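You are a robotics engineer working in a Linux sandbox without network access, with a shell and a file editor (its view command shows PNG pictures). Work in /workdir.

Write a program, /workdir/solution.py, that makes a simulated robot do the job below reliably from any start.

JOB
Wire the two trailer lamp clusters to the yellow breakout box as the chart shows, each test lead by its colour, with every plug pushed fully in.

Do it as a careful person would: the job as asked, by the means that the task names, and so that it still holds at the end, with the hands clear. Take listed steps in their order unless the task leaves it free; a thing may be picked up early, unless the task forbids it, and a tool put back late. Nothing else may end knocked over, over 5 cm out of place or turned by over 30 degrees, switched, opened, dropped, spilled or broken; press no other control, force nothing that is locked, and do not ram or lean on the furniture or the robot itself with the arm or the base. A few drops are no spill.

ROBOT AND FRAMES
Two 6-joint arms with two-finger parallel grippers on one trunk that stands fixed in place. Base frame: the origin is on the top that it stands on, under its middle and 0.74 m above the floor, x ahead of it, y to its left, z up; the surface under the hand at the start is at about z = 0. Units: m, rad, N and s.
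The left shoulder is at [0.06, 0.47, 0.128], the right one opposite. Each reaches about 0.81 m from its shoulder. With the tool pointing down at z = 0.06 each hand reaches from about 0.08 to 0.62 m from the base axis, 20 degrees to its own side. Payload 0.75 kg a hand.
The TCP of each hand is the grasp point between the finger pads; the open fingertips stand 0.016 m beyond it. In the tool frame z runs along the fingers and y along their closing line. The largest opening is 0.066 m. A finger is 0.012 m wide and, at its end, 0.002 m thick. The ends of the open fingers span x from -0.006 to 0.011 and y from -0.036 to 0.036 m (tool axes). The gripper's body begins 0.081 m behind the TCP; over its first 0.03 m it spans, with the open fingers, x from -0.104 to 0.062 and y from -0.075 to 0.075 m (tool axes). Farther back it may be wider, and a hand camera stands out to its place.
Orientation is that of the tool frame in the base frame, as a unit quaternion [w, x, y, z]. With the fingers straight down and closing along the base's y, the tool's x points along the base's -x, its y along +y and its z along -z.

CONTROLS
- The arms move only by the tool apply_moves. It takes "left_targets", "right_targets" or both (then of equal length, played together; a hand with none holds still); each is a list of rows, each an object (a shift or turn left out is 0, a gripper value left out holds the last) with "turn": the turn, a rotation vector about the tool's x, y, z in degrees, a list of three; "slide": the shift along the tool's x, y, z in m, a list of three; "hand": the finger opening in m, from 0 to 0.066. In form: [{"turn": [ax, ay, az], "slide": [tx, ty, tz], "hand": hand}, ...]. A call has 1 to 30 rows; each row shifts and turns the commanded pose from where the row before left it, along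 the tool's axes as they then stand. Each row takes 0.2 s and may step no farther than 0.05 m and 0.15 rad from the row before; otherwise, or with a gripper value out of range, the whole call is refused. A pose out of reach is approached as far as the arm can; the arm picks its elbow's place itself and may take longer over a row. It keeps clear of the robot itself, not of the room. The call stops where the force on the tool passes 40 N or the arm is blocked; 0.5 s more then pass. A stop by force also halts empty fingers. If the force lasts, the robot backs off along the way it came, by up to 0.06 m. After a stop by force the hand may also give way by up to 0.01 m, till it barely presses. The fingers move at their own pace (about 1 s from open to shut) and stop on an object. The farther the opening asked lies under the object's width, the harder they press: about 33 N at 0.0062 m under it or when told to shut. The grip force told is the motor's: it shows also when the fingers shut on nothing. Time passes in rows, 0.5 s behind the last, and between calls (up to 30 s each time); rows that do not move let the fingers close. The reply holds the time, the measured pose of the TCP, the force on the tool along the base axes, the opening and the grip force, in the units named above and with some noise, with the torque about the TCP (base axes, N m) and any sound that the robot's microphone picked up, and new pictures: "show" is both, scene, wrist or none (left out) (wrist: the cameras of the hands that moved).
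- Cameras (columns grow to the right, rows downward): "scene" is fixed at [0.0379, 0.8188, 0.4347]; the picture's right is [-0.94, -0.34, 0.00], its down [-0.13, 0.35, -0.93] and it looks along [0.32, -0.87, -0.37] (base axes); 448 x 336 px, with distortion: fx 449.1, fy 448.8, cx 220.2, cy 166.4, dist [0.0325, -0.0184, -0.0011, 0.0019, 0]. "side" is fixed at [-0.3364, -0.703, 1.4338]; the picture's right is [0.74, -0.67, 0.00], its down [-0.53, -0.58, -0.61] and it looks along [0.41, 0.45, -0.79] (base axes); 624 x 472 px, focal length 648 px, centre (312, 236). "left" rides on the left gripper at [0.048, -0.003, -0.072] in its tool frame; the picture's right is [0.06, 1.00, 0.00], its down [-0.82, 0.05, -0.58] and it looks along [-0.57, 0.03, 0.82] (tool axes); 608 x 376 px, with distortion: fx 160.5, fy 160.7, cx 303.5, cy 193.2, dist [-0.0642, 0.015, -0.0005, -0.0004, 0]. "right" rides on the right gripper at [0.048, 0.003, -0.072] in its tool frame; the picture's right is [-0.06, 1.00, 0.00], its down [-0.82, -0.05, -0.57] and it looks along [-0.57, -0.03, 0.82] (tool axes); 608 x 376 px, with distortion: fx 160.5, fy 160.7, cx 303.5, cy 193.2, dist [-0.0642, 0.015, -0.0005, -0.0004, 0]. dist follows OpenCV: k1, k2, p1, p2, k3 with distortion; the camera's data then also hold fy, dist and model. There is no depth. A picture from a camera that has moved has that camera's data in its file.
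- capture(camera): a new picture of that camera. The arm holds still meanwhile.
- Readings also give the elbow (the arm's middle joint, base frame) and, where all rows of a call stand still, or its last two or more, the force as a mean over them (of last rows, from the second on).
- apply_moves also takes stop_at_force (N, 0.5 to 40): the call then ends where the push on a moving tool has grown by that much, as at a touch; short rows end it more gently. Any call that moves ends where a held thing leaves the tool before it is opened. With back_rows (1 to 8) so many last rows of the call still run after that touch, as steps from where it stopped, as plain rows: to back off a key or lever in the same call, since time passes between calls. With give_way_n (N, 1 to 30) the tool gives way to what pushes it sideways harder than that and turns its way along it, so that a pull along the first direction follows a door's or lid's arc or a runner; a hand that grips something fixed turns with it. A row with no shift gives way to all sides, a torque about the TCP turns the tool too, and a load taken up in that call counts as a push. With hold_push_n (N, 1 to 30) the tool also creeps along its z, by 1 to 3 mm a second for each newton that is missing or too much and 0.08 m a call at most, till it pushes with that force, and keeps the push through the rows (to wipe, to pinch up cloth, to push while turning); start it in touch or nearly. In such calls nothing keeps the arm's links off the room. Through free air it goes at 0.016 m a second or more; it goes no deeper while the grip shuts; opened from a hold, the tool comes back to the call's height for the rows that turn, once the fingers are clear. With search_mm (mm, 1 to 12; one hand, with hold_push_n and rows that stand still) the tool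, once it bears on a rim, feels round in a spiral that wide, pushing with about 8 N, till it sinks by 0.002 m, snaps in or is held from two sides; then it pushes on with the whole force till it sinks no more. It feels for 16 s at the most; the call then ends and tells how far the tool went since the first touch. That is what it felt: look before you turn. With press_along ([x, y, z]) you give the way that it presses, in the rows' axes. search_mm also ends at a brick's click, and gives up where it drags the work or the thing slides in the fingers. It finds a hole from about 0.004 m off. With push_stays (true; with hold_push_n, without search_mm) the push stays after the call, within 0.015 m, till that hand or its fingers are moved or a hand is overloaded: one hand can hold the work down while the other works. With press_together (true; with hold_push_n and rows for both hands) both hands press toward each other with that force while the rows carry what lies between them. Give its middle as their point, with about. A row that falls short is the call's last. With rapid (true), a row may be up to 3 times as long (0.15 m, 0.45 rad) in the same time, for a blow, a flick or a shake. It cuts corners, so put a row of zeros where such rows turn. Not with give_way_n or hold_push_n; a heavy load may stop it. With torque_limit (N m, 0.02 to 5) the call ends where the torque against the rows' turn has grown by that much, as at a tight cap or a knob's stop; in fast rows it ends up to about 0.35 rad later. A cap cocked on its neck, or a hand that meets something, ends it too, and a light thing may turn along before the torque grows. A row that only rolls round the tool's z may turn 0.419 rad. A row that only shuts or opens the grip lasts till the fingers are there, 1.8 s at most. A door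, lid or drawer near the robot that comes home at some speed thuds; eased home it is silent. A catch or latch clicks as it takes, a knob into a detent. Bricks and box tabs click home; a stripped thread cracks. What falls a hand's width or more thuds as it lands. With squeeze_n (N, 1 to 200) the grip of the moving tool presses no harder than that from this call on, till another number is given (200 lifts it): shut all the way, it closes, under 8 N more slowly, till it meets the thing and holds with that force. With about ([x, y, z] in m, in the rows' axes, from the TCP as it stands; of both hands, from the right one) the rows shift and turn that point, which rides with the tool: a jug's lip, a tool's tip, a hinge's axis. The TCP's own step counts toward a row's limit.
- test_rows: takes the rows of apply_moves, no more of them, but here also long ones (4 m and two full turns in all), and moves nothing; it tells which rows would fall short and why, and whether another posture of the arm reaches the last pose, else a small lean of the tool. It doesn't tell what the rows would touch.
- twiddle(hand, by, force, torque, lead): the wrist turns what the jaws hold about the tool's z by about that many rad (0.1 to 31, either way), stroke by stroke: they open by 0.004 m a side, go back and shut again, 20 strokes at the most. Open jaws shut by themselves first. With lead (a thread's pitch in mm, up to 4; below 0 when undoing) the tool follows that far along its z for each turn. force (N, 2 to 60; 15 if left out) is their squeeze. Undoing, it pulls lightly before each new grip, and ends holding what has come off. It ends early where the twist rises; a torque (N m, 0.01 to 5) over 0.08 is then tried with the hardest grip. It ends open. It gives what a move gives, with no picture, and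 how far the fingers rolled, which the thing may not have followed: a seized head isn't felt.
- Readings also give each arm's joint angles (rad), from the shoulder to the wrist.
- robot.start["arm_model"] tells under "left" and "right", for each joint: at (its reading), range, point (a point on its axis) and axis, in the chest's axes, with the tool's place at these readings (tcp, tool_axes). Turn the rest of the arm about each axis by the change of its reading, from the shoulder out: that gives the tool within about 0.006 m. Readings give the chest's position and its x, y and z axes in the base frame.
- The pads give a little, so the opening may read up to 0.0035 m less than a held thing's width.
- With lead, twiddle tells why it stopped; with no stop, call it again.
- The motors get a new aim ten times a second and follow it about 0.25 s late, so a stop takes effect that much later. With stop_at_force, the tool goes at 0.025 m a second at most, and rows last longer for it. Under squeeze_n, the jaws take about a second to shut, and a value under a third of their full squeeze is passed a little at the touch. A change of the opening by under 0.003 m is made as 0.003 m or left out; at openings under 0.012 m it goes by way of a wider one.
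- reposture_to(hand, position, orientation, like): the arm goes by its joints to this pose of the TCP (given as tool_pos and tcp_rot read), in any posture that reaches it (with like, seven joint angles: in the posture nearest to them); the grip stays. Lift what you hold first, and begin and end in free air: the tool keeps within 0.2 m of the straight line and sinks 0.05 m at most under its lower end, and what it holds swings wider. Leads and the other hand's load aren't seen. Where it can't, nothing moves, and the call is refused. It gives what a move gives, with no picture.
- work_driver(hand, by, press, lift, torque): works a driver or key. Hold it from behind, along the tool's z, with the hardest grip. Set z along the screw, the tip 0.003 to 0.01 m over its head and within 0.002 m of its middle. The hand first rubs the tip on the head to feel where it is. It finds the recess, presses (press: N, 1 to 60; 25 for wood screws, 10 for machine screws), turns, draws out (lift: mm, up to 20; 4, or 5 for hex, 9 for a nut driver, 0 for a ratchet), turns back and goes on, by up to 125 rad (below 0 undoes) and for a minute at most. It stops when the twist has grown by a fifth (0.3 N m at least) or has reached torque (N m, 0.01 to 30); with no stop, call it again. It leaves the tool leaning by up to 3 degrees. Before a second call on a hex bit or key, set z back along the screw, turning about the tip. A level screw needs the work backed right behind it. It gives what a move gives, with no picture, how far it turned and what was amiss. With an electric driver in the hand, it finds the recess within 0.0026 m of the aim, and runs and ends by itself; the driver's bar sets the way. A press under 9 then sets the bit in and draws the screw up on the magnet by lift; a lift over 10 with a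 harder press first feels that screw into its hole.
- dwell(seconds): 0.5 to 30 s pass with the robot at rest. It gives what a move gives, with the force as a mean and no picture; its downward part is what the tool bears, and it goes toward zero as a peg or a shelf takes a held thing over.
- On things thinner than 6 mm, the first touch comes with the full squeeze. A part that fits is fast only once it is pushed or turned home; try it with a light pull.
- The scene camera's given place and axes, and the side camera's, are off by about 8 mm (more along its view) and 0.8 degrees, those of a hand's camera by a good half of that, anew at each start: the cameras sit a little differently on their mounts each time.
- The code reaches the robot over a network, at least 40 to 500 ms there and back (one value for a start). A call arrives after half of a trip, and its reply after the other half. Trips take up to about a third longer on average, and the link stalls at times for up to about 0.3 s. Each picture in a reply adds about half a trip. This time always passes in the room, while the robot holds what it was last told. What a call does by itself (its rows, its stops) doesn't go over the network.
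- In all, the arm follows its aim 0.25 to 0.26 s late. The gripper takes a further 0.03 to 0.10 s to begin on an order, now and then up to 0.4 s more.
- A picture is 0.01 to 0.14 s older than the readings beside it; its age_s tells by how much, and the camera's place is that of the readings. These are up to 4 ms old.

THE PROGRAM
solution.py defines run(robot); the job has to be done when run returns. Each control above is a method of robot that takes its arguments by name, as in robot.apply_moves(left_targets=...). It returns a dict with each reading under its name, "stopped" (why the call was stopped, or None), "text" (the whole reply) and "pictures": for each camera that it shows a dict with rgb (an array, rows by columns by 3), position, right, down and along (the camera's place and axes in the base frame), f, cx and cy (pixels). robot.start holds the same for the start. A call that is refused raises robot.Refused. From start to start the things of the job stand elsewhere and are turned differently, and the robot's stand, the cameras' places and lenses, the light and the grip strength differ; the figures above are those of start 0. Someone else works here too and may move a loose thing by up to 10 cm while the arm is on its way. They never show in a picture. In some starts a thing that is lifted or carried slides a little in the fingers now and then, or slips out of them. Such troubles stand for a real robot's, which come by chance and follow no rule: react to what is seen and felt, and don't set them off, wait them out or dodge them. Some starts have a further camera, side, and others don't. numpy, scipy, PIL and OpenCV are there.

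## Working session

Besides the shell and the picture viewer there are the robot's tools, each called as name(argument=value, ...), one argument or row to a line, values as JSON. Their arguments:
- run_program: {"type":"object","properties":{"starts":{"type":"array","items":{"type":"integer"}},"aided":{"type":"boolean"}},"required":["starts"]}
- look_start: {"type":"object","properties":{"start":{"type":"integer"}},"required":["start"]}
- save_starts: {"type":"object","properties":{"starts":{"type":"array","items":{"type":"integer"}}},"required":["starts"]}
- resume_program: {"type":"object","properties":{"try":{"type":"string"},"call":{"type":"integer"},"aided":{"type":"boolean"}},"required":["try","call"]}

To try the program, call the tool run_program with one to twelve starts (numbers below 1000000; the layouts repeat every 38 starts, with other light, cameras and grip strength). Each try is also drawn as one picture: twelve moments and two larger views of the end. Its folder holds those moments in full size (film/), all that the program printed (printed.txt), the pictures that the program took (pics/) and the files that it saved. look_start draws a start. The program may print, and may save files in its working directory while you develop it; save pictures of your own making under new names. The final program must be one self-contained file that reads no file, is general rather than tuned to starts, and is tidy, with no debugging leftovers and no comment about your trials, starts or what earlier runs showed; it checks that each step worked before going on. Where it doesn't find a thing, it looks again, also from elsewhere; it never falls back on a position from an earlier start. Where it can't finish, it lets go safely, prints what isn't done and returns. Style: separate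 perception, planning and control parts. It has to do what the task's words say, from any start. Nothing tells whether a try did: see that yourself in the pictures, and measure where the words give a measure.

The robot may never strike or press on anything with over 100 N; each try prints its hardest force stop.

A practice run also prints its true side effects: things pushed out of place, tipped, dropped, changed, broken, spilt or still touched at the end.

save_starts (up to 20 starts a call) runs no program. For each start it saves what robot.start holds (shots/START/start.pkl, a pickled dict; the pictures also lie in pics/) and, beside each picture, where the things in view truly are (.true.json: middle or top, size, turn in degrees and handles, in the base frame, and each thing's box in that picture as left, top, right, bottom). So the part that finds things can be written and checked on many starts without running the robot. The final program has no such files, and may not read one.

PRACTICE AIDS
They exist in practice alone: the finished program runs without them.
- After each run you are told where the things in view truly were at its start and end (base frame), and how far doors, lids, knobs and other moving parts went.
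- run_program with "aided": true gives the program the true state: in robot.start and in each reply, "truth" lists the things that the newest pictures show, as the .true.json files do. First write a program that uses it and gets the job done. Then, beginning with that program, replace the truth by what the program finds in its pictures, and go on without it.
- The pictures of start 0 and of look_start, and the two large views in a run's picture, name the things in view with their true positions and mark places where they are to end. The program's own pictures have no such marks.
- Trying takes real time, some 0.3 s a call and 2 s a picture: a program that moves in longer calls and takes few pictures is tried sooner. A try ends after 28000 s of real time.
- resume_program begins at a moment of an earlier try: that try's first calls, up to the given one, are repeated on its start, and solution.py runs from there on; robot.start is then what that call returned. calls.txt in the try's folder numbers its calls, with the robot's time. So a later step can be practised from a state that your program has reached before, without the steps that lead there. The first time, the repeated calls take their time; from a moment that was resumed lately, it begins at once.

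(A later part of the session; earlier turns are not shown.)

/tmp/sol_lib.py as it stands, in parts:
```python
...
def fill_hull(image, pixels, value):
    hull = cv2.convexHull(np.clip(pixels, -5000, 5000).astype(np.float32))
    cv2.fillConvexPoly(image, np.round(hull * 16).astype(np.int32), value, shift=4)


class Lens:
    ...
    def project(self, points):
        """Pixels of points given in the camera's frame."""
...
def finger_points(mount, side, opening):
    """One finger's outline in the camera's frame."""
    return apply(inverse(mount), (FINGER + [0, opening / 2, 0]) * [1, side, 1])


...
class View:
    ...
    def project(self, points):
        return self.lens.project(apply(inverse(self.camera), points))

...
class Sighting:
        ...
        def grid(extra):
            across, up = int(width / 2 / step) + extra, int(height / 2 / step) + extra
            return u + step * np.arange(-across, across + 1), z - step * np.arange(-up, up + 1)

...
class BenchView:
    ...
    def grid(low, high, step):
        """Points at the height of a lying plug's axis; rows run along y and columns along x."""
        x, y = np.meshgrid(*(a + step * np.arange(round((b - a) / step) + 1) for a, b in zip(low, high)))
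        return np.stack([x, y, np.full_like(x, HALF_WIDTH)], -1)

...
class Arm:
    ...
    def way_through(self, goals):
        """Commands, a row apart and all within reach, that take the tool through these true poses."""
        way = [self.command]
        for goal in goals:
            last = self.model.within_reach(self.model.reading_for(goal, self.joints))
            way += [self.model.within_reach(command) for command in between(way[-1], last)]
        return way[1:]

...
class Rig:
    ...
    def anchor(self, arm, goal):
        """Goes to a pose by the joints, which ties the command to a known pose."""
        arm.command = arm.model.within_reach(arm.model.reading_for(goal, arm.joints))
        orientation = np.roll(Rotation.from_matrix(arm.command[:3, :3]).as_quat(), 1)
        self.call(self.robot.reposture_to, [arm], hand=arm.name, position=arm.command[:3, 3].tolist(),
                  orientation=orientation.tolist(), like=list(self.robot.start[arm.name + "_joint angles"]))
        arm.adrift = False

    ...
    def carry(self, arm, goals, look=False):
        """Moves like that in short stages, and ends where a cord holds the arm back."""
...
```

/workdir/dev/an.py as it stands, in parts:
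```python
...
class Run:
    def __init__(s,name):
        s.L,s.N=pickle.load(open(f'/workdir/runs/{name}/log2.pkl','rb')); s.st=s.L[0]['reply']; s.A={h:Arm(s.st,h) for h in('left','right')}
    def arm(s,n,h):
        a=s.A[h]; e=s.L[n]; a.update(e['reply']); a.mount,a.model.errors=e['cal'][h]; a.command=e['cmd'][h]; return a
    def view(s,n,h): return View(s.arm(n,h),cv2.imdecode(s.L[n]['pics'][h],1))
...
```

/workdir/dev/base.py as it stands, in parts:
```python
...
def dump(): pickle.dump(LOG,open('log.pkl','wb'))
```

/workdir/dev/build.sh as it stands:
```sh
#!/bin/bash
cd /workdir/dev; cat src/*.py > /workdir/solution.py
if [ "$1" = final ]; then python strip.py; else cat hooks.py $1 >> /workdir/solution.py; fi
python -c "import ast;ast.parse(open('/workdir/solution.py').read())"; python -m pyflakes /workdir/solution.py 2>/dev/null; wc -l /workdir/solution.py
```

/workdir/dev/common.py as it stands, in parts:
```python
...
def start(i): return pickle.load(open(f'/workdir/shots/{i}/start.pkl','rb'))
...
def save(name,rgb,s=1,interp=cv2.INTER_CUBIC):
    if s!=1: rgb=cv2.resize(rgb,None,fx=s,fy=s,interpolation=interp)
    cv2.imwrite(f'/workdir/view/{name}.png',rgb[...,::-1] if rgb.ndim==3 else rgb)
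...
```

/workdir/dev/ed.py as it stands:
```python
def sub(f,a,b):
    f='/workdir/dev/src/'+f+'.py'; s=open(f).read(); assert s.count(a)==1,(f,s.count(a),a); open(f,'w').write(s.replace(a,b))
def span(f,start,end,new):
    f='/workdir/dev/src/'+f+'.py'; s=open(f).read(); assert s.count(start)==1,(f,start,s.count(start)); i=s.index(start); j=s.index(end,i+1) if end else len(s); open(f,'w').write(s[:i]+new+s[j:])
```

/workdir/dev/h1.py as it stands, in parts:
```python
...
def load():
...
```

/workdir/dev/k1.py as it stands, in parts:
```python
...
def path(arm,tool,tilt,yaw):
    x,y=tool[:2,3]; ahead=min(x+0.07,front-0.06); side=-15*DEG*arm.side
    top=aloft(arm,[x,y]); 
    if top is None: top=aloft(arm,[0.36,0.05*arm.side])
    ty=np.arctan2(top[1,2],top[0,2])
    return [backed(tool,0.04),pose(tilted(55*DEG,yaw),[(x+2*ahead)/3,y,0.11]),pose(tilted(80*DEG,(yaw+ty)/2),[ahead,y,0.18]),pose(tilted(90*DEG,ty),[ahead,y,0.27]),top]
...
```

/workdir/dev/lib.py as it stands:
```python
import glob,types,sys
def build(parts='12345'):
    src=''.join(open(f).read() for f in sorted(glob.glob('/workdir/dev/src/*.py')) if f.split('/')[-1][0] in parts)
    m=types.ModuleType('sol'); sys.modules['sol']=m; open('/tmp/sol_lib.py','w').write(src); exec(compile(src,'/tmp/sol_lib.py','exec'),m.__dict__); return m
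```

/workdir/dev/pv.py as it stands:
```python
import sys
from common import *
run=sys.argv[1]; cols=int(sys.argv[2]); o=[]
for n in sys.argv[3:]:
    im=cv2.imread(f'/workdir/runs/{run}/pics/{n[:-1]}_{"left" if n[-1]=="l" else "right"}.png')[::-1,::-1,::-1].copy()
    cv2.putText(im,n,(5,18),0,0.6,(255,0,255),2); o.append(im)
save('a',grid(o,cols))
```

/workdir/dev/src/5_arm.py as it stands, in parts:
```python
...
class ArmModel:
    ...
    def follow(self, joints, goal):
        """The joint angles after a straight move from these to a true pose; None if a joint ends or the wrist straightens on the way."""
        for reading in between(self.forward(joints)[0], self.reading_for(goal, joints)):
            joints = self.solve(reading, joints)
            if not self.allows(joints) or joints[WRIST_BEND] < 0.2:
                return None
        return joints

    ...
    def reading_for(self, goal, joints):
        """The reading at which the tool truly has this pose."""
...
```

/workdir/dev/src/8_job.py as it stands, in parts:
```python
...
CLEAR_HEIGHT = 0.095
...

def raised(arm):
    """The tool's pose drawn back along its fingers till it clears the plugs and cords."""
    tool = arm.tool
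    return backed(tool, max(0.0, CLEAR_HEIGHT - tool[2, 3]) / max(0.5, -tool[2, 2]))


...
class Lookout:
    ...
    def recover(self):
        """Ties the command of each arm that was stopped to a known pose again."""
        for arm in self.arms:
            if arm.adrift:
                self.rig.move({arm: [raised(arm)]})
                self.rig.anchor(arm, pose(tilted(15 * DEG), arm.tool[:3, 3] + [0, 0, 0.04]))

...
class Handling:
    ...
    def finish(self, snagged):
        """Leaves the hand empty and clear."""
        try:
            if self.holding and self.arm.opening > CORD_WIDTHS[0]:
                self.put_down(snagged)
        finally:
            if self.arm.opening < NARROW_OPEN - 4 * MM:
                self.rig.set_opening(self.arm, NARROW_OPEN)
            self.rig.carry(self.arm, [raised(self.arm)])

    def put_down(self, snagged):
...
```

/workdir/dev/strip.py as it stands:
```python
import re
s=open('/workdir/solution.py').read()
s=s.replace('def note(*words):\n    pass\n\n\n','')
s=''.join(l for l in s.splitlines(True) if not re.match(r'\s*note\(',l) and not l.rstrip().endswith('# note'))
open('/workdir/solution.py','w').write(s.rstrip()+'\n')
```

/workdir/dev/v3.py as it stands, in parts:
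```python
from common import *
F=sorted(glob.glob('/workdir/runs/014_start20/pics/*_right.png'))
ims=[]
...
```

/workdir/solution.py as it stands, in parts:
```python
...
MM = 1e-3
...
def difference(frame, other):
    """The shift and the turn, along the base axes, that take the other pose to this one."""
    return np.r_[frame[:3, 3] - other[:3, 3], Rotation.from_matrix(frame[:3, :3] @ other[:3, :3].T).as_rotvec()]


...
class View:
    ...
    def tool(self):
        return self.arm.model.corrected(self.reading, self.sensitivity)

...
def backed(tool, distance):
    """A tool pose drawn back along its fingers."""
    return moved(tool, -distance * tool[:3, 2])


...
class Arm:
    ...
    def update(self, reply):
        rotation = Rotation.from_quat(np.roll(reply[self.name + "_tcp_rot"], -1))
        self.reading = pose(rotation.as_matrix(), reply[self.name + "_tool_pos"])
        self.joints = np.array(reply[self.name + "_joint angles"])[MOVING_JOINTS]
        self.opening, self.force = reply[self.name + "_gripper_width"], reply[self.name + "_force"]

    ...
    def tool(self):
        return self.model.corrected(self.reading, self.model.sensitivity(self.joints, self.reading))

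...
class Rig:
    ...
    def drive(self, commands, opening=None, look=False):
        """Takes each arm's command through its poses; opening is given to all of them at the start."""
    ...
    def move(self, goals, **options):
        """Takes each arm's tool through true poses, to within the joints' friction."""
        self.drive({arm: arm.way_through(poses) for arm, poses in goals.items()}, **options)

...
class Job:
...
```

View /workdir/view/a.png

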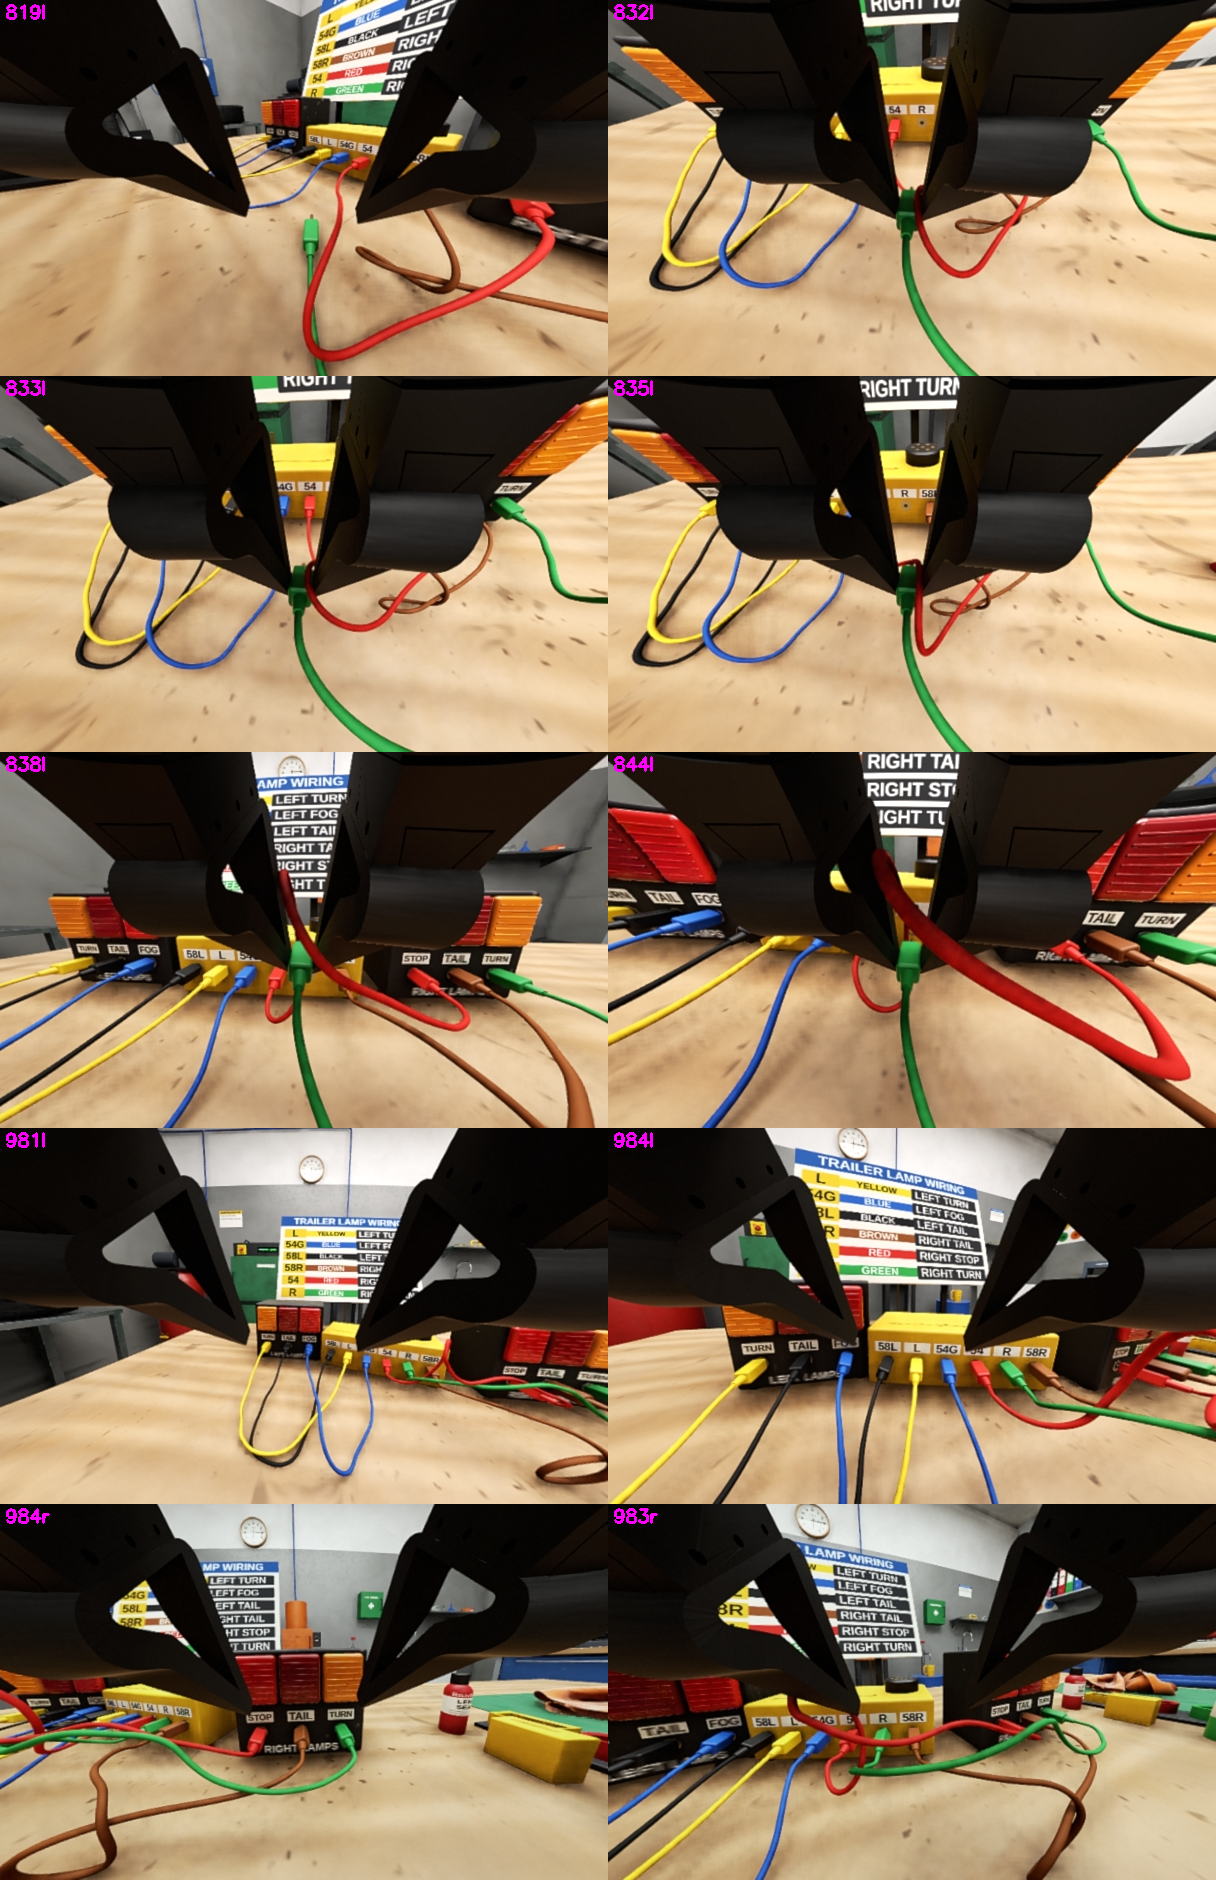

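save_starts(
  starts=[1003],
)

```text
shots/1003: start.pkl, pics/000_scene.true.json, pics/000_right.true.json, pics/000_left.true.json, pics/000_side.true.json
```

```bash
cd /workdir/dev; cp ../solution.py final044.py; cat > x_shed.py <<'E'

def rig_from(robot,start):
    now=robot.start; robot.start=_pk.load(open(f'/workdir/shots/{start}/start.pkl','rb')); job=Job(robot)
    for a in job.arms: a.update(now); a.command=a.reading; a.adrift=False
    return job
def run(robot):
    job=rig_from(robot,1003); rig=job.rig; arm=job.arms[0]
    print(arm.opening,arm.tool.round(3))
    rig.drive({arm:[]},look=True)
    base=arm.tool
    for d in np.arange(0.03,0.31,0.03):
        rig.move({arm:[backed(base,d)]},look=True)
        print('%.2f'%d,arm.tool[:3,3].round(3),np.round(arm.force,1),(difference(arm.command,arm.reading)[:3]/MM).round(0),arm.held_back)
    robot.capture(camera='scene')
E
./build.sh x_shed.py
```

```text
2032 /workdir/solution.py
```

resume_program(
  try="044_start1003",
  call=867,
  aided=true,
)

```text
start 1003: the program ran to its end; ended at 1313 s after 12 calls; force stops 0; side effects: none; picture: runs/046_start1003/film.png
truly, at the start (base frame, m): yellow test lead middle [0.262, 0.054, 0.003]; yellow plug middle [0.373, 0.109, 0.007], turned -73.0 degrees; yellow plug middle [0.379, 0.063, 0.007], turned -70.0 degrees; blue test lead middle [0.267, -0.058, 0.003]; blue plug middle [0.384, -0.066, 0.007], turned -104.0 degrees; blue plug middle [0.378, -0.113, 0.007], turned -108.0 degrees; black test lead middle [0.258, 0.267, 0.003]; black plug middle [0.369, 0.316, 0.007], turned -78.0 degrees; black plug middle [0.379, 0.267, 0.007], turned -78.0 degrees; brown test lead middle [0.23, 0.161, 0.003]; brown plug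 middle [0.343, 0.202, 0.007], turned -82.0 degrees; brown plug middle [0.351, 0.153, 0.007], turned -82.0 degrees; red test lead middle [0.261, -0.208, 0.003]; red plug middle [0.381, -0.192, 0.007], turned -95.0 degrees; red plug middle [0.377, -0.242, 0.007], turned -95.0 degrees; green test lead middle [0.271, 0.0, 0.003]
truly, at the end (base frame, m): yellow test lead middle [0.334, 0.205, 0.019]; yellow plug middle [0.447, 0.303, 0.036], turned -89.0 degrees; yellow plug middle [0.437, 0.101, 0.036], turned -90.0 degrees; blue test lead middle [0.333, 0.128, 0.022]; blue plug middle [0.437, 0.067, 0.036], turned 90.0 degrees; blue plug middle [0.448, 0.211, 0.036], turned -89.0 degrees; black test lead middle [0.328, 0.202, 0.016]; black plug middle [0.448, 0.257, 0.036], turned -89.0 degrees; black plug middle [0.436, 0.135, 0.036], turned -90.0 degrees; brown test lead middle [0.345, -0.086, 0.03]; brown plug middle [0.437, -0.035, 0.036], turned 95.0 degrees; brown plug middle [0.439, -0.164, 0.036], turned -89.0 degrees; red test lead middle [0.372, -0.021, 0.049]; red plug middle [0.438, -0.118, 0.036], turned -89.0 degrees; red plug middle [0.437, 0.033, 0.036], turned -91.0 degrees; green test lead middle [0.336, -0.101, 0.021]
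0.0237 [[-0.88   0.038  0.473  0.42 ]
 [-0.177  0.899 -0.401 -0.006]
 [-0.44  -0.437 -0.784  0.053]
 [ 0.     0.     0.     1.   ]]
0.03 [0.408 0.004 0.069] [  9.7 -12.8  -4.1] [-2.  3.  8.] False
0.06 [0.395 0.016 0.093] [  8.  -12.7  -3.3] [-3.  2.  7.] False
0.09 [0.383 0.028 0.118] [  7.6 -11.5  -2.2] [-5.  2.  6.] False
0.12 [0.368 0.04  0.142] [  6.8 -12.2  -1.7] [-4.  2.  5.] False
0.15 [0.354 0.052 0.167] [  6.6 -12.3  -0.3] [-5.  2.  3.] False
0.18 [0.34  0.063 0.191] [  6.4 -12.3  -0.2] [-5.  3.  3.] False
0.21 [0.325 0.076 0.216] [  6.4 -10.6   1. ] [-4.  3.  2.] False
0.24 [0.31  0.087 0.24 ] [  6.3 -10.1   1.7] [-3.  3.  2.] False
0.27 [0.295 0.102 0.263] [ 4.6 -9.2  2. ] [-2.  1.  2.] False
0.30 [0.28  0.115 0.28 ] [ 0.5 -0.5 -6.1] [-1. -1.  8.] False
```

```bash
cd /workdir/dev; ls ../runs/046_start1003/pics | grep png | tail -14 | tr '\n' ' '; n=$(ls ../runs/046_start1003/pics | grep left.png | tail -11 | sed 's/_left.png/l/' | sed -n '1p;2p;3p;4p;5p;6p;7p;9p'); python pv.py 046_start1003 2 $n
```

```text
928_left.png 929_left.png 930_left.png 931_left.png 932_left.png 933_left.png 934_left.png 935_left.png 936_left.png 937_left.png 938_left.png 940_scene.png 
```

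View /workdir/view/a.png

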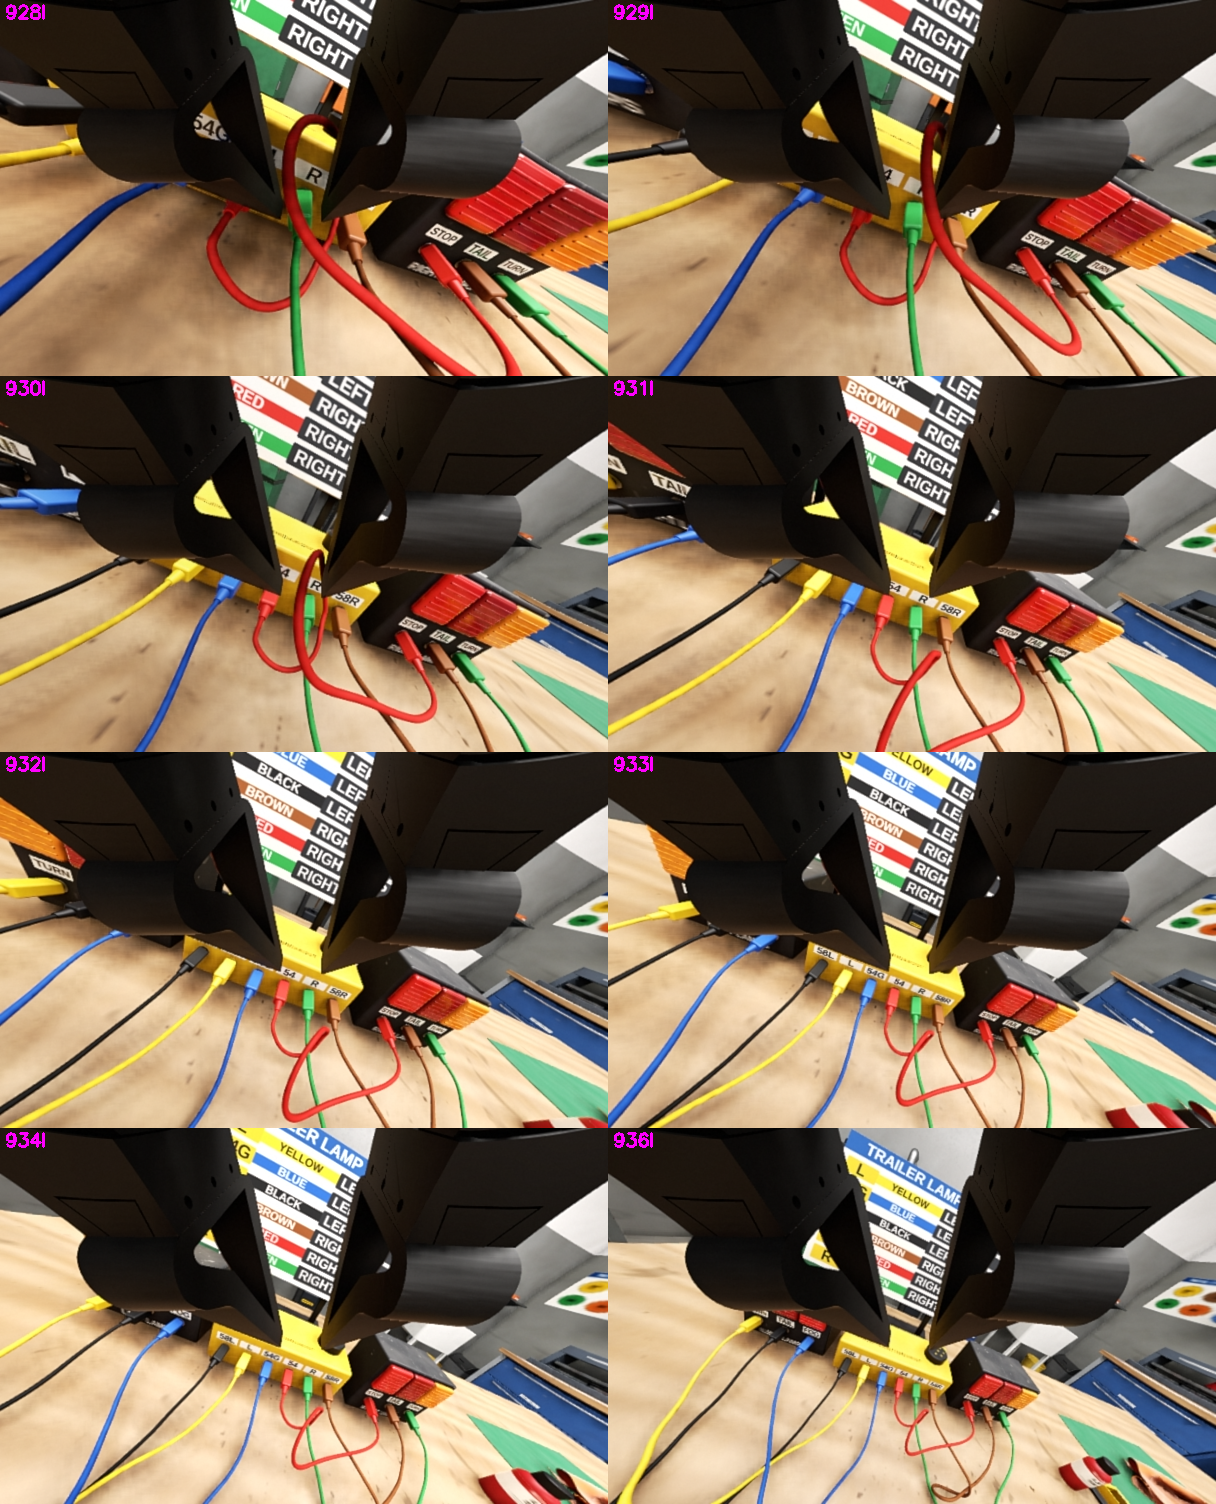

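```bash
cd /workdir/dev; ls -d ../runs/*/log2.pkl | sed 's#../runs/##; s#/log2.pkl##' | cut -c1-3 | sort | uniq -c | tr '\n' ' '; cat > c1.py <<'E'
from an import *
import glob
def finger_face(v):
    m=np.zeros(v.lens.shape,np.uint8)
    for side in (1,-1):
        root,toe,heel,rim,back=finger_points(v.arm.mount,side,v.opening)
        pts=np.vstack([np.linspace(toe+0.75*(root-toe),toe,6),heel,rim,rim+0.3*(back-rim)])
        fill_hull(m,v.lens.project(pts),1)
    return cv2.erode(m,np.ones((5,5)))>0
if __name__=='__main__':
  out=[]
  for d in sorted(glob.glob('../runs/04[0-3]_*/log2.pkl')+glob.glob('../runs/03[3-9]_*/log2.pkl')):
    name=d.split('/')[2]
    try: R=Run(name)
    except Exception as e: print(name,'skip',e); continue
    for n,e in enumerate(R.L):
        for h in ('left','right'):
            if h in e.get('pics',{}) and 'cal' in e and e['reply'][h+'_gripper_width']<0.015 and e['reply'][h+'_finger_force']>5:
                v=R.view(n,h); m=finger_face(v); im=v.image
                chroma=im.max(-1)-im.min(-1)
                c=int((m&(chroma>25)&(chroma>0.6*im.max(-1))).sum())
                out.append((c,name,n,h))
  pickle.dump(out,open('c1.pkl','wb'))
  out.sort(reverse=True); print(len(out)); print(out[:60]); print(np.percentile([o[0] for o in out],[50,75,90,95,99]))
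E
time python c1.py
```

```text
      3 014       3 015       1 016       1 017       1 018       1 019       1 020       1 021       1 022       1 023       1 024       1 025       1 026       1 027       1 028       3 029       1 030       1 031       6 032      10 033       4 034      12 035       1 036       7 037      10 038      11 039       1 040       1 041       8 042       8 043 036_start3 skip 'left'
041_start36 skip 'left'
3202
[(1651, '039_start40', 229, 'left'), (1519, '039_start40', 175, 'left'), (1473, '037_start3', 552, 'left'), (1458, '039_start40', 806, 'left'), (1398, '039_start3', 343, 'left'), (1396, '039_start3', 298, 'left'), (1393, '035_start3', 340, 'left'), (1368, '037_start3', 547, 'left'), (1344, '043_start65', 394, 'left'), (1331, '037_start15', 393, 'left'), (1319, '033_start25', 366, 'left'), (1304, '039_start40', 225, 'left'), (1302, '038_start30', 106, 'left'), (1290, '037_start3', 489, 'left'), (1289, '043_start72', 114, 'left'), (1287, '043_start65', 794, 'left'), (1282, '035_start22', 318, 'left'), (1266, '039_start40', 802, 'left'), (1262, '035_start3', 892, 'left'), (1259, '043_start65', 398, 'left'), (1250, '033_start22', 322, 'left'), (1240, '039_start64', 697, 'right'), (1233, '035_start25', 360, 'left'), (1225, '035_start3', 385, 'left'), (1225, '035_start22', 965, 'right'), (1223, '037_start15', 448, 'left'), (1222, '038_start37', 388, 'left'), (1209, '033_start2', 312, 'right'), (1192, '043_start59', 58, 'left'), (1192, '033_start25', 368, 'left'), (1188, '039_start16', 430, 'left'), (1187, '039_start58', 708, 'right'), (1181, '043_start72', 110, 'left'), (1171, '039_start16', 407, 'left'), (1167, '037_start13', 375, 'left'), (1164, '039_start64', 748, 'right'), (1162, '039_start40', 179, 'left'), (1161, '033_start20', 403, 'left'),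 (1158, '037_start13', 327, 'left'), (1156, '038_start30', 57, 'left'), (1147, '038_start30', 417, 'right'), (1146, '035_start25', 307, 'left'), (1145, '037_start13', 399, 'left'), (1145, '034_start22', 314, 'left'), (1142, '033_start20', 365, 'left'), (1141, '042_start43', 694, 'right'), (1137, '039_start58', 195, 'left'), (1137, '033_start20', 407, 'left'), (1135, '039_start13', 296, 'left'), (1130, '039_start13', 335, 'left'), (1129, '034_start22', 358, 'left'), (1126, '037_start22', 347, 'left'), (1124, '033_start2', 239, 'right'), (1122, '035_start22', 371, 'left'), (1120, '043_start65', 338, 'left'), (1117, '035_start25', 287, 'left'), (1114, '037_start22', 297, 'left'), (1113, '043_start63', 379, 'left'), (1112, '039_start40', 223, 'left'), (1109, '039_start64', 777, 'right')]
[ 198.   370.8  726.3  904.9 1180.9]
real	1m53.553s
user	1m50.685s
sys	0m2.741s
```

```bash
cd /workdir/dev; cat > c2.py <<'E'
from c1 import *
def band(v):
    m=finger_face(v); im=cv2.GaussianBlur(v.image,(0,0),0.8)
    chroma=(im.max(-1)-im.min(-1))
    top=cv2.morphologyEx(chroma,cv2.MORPH_TOPHAT,cv2.getStructuringElement(cv2.MORPH_ELLIPSE,(17,17)))
    return m&(top>22)&(chroma>0.55*im.max(-1))
if __name__=='__main__':
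  items=pickle.load(open('c1.pkl','rb')); out=[]; R=None; last=None; ims={}
  for _,name,n,h in items:
    if name!=last: R=Run(name); last=name
    v=R.view(n,h)
    if v.tool[2,2]>-0.97: continue
    c=int(band(v).sum()); out.append((c,name,n,h)); ims[name,n]=R.rgb(n,h)[90:290,204:404]
  out.sort(reverse=True); print(len(out),np.percentile([o[0] for o in out],[50,75,90,95,99]))
  pickle.dump((out,ims),open('c2.pkl','wb'))
  save('a',grid([tag(ims[o[1],o[2]].copy(),f'{o[0]} {o[1][1:3]}s{o[1][9:]} {o[2]}') for o in out[:35]],7))
E
time python c2.py
```

```text
1135 [ 0.  1.  5. 12. 38.]
real	1m9.574s
user	1m8.352s
sys	0m1.241s
```

View /workdir/view/a.png

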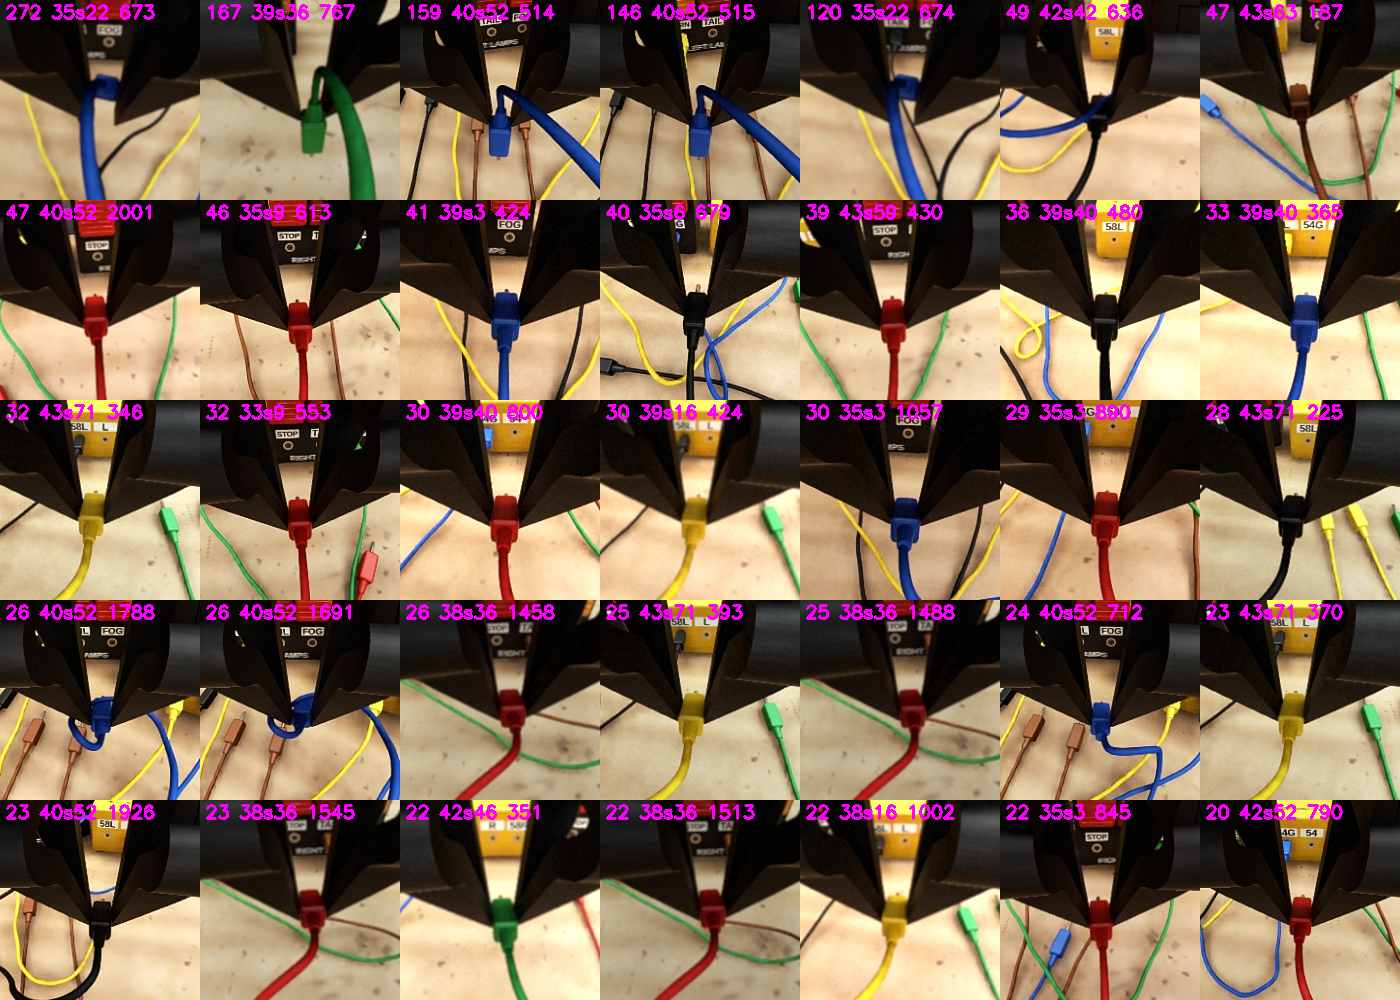

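```bash
cd /workdir/dev; cat > e.py <<'E'
from ed import *
sub('8_job','''def raised(arm):
    """The tool's pose drawn back along its fingers till it clears the plugs and cords."""
    tool = arm.tool
    return backed(tool, max(0.0, CLEAR_HEIGHT - tool[2, 3]) / max(0.5, -tool[2, 2]))
''','''def raised(arm, height=CLEAR_HEIGHT):
    """The tool's pose drawn back along its fingers till it clears the plugs and cords."""
    tool = arm.tool
    return backed(tool, max(0.0, height - tool[2, 3]) / max(0.5, -tool[2, 2]))


def withdrawn(arm):
    """The tool's pose drawn back so far that a cord looped over a finger slides off. Moved sideways, the finger would pull at it."""
    goals = (raised(arm, height) for height in (0.21, 0.18, 0.15, 0.12))
    return next((goal for goal in goals if goal[0, 3] > 0.12 and arm.model.follow(arm.joints, goal) is not None), raised(arm))
''')
sub('8_job','''                self.rig.move({arm: [raised(arm)]})
                self.rig.anchor(''','''                self.rig.move({arm: [withdrawn(arm)]})
                self.rig.anchor(''')
sub('8_job','''            self.rig.carry(self.arm, [raised(self.arm)])
''','''            self.rig.carry(self.arm, [withdrawn(self.arm)])
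''')
E
python e.py; cat > c3.py <<'E'
from an import *
import glob, importlib
S=lib.build('12345678')
import sol; importlib.reload(sol); from sol import *
rows=[]
for d in sorted(glob.glob('../runs/04[23]_*/log2.pkl')):
    name=d.split('/')[2]; R=Run(name)
    for n in range(2,len(R.L)):
        for h in('left','right'):
            a,b=R.L[n-1]['reply'],R.L[n]['reply']
            if a[h+'_gripper_width']<0.018 and a[h+'_finger_force']>5 and 0.02<b[h+'_gripper_width']<0.03:
                arm=R.arm(n,h); g=withdrawn(arm); way=arm.way_through([g]); 
                j=arm.model.follow(arm.joints,g)
                rows.append((*arm.tool[:3,3],*g[:3,3],np.linalg.norm(way[-1][:3,3]-arm.model.reading_for(g,arm.joints)[:3,3]),np.linalg.norm((g[:3,3]-arm.model.shoulder)[:2]),-1 if j is None else j[4],arm.side))
r=np.array(rows); print(len(r)); print(np.unique(r[:,5].round(2),return_counts=True)); np.set_printoptions(precision=3)
print(r.min(0),r.max(0),sep='\n'); print(r[r[:,5]<0.2])
E
python c3.py
```

```text
Traceback (most recent call last):
  File "/workdir/dev/c3.py", line 4, in <module>
    import sol; importlib.reload(sol); from sol import *
                ~~~~~~~~~~~~~~~~^^^^^
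ModuleNotFoundError: spec not found for the module 'sol'
```

```bash
cd /workdir/dev; cat lib.py; sed -i 's/import sol; importlib.reload(sol); from sol import \*/from sol import */' c3.py; python c3.py
```

```text
import glob,types,sys
def build(parts='12345'):
    src=''.join(open(f).read() for f in sorted(glob.glob('/workdir/dev/src/*.py')) if f.split('/')[-1][0] in parts)
    m=types.ModuleType('sol'); sys.modules['sol']=m; open('/tmp/sol_lib.py','w').write(src); exec(compile(src,'/tmp/sol_lib.py','exec'),m.__dict__); return mTraceback (most recent call last):
  File "/workdir/dev/c3.py", line 11, in <module>
    if a[h+'_gripper_width']<0.018 and a[h+'_finger_force']>5 and 0.02<b[h+'_gripper_width']<0.03:
                                                                       ~^^^^^^^^^^^^^^^^^^^^
KeyError: 'left_gripper_width'
```

```bash
cd /workdir/dev; sed -i "s/            if a\[h+'_gripper_width'\]<0.018/            if h+'_gripper_width' in a and h+'_gripper_width' in b and a[h+'_gripper_width']<0.018/" c3.py; python c3.py
```

```text
217
(array([0.1, 0.2, 0.2]), array([  5,   3, 209]))
[ 0.219 -0.302  0.02   0.123 -0.257  0.15   0.     0.233 -1.    -1.   ]
[0.461 0.441 0.152 0.384 0.441 0.21  0.015 0.587 1.889 1.   ]
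[[ 0.308  0.441  0.152  0.308  0.441  0.152  0.     0.25  -1.     1.   ]
 [ 0.224  0.21   0.024  0.131  0.208  0.18   0.     0.272  1.433  1.   ]
 [ 0.344  0.066  0.025  0.275  0.076  0.15   0.015  0.587  1.759 -1.   ]
 [ 0.32   0.06   0.055  0.251  0.07   0.18   0.015  0.573  1.806 -1.   ]
 [ 0.333  0.068  0.024  0.236  0.081  0.15   0.005  0.579  1.683 -1.   ]
 [ 0.219 -0.024  0.022  0.129 -0.021  0.18   0.     0.455  1.508 -1.   ]
 [ 0.234 -0.08   0.032  0.143 -0.067  0.15   0.     0.543  1.487  1.   ]
 [ 0.238  0.094  0.025  0.166  0.098  0.15   0.015  0.578  1.815 -1.   ]]
```

```bash
cd /workdir/dev; ./build.sh final; cat > ends.py <<'E'
import sys
from common import *
o=[]
for d in sorted(glob.glob(f'/workdir/runs/{sys.argv[1]}_*')):
    f=sorted(glob.glob(d+'/pics/*_left.png')+glob.glob(d+'/pics/*_right.png'),key=lambda p:(int(os.path.basename(p).split('_')[0]),p))[-4:]
    for p in (f[0],f[2],f[1],f[3]):
        im=cv2.imread(p)[::-1,::-1,::-1][170:330,129:479].copy(); cv2.putText(im,d.split('start')[-1],(5,18),0,0.6,(255,0,255),2); o.append(im)
save('a',grid(o,4))
E
python ends.py 044
```

```text
1947 /workdir/solution.py
```

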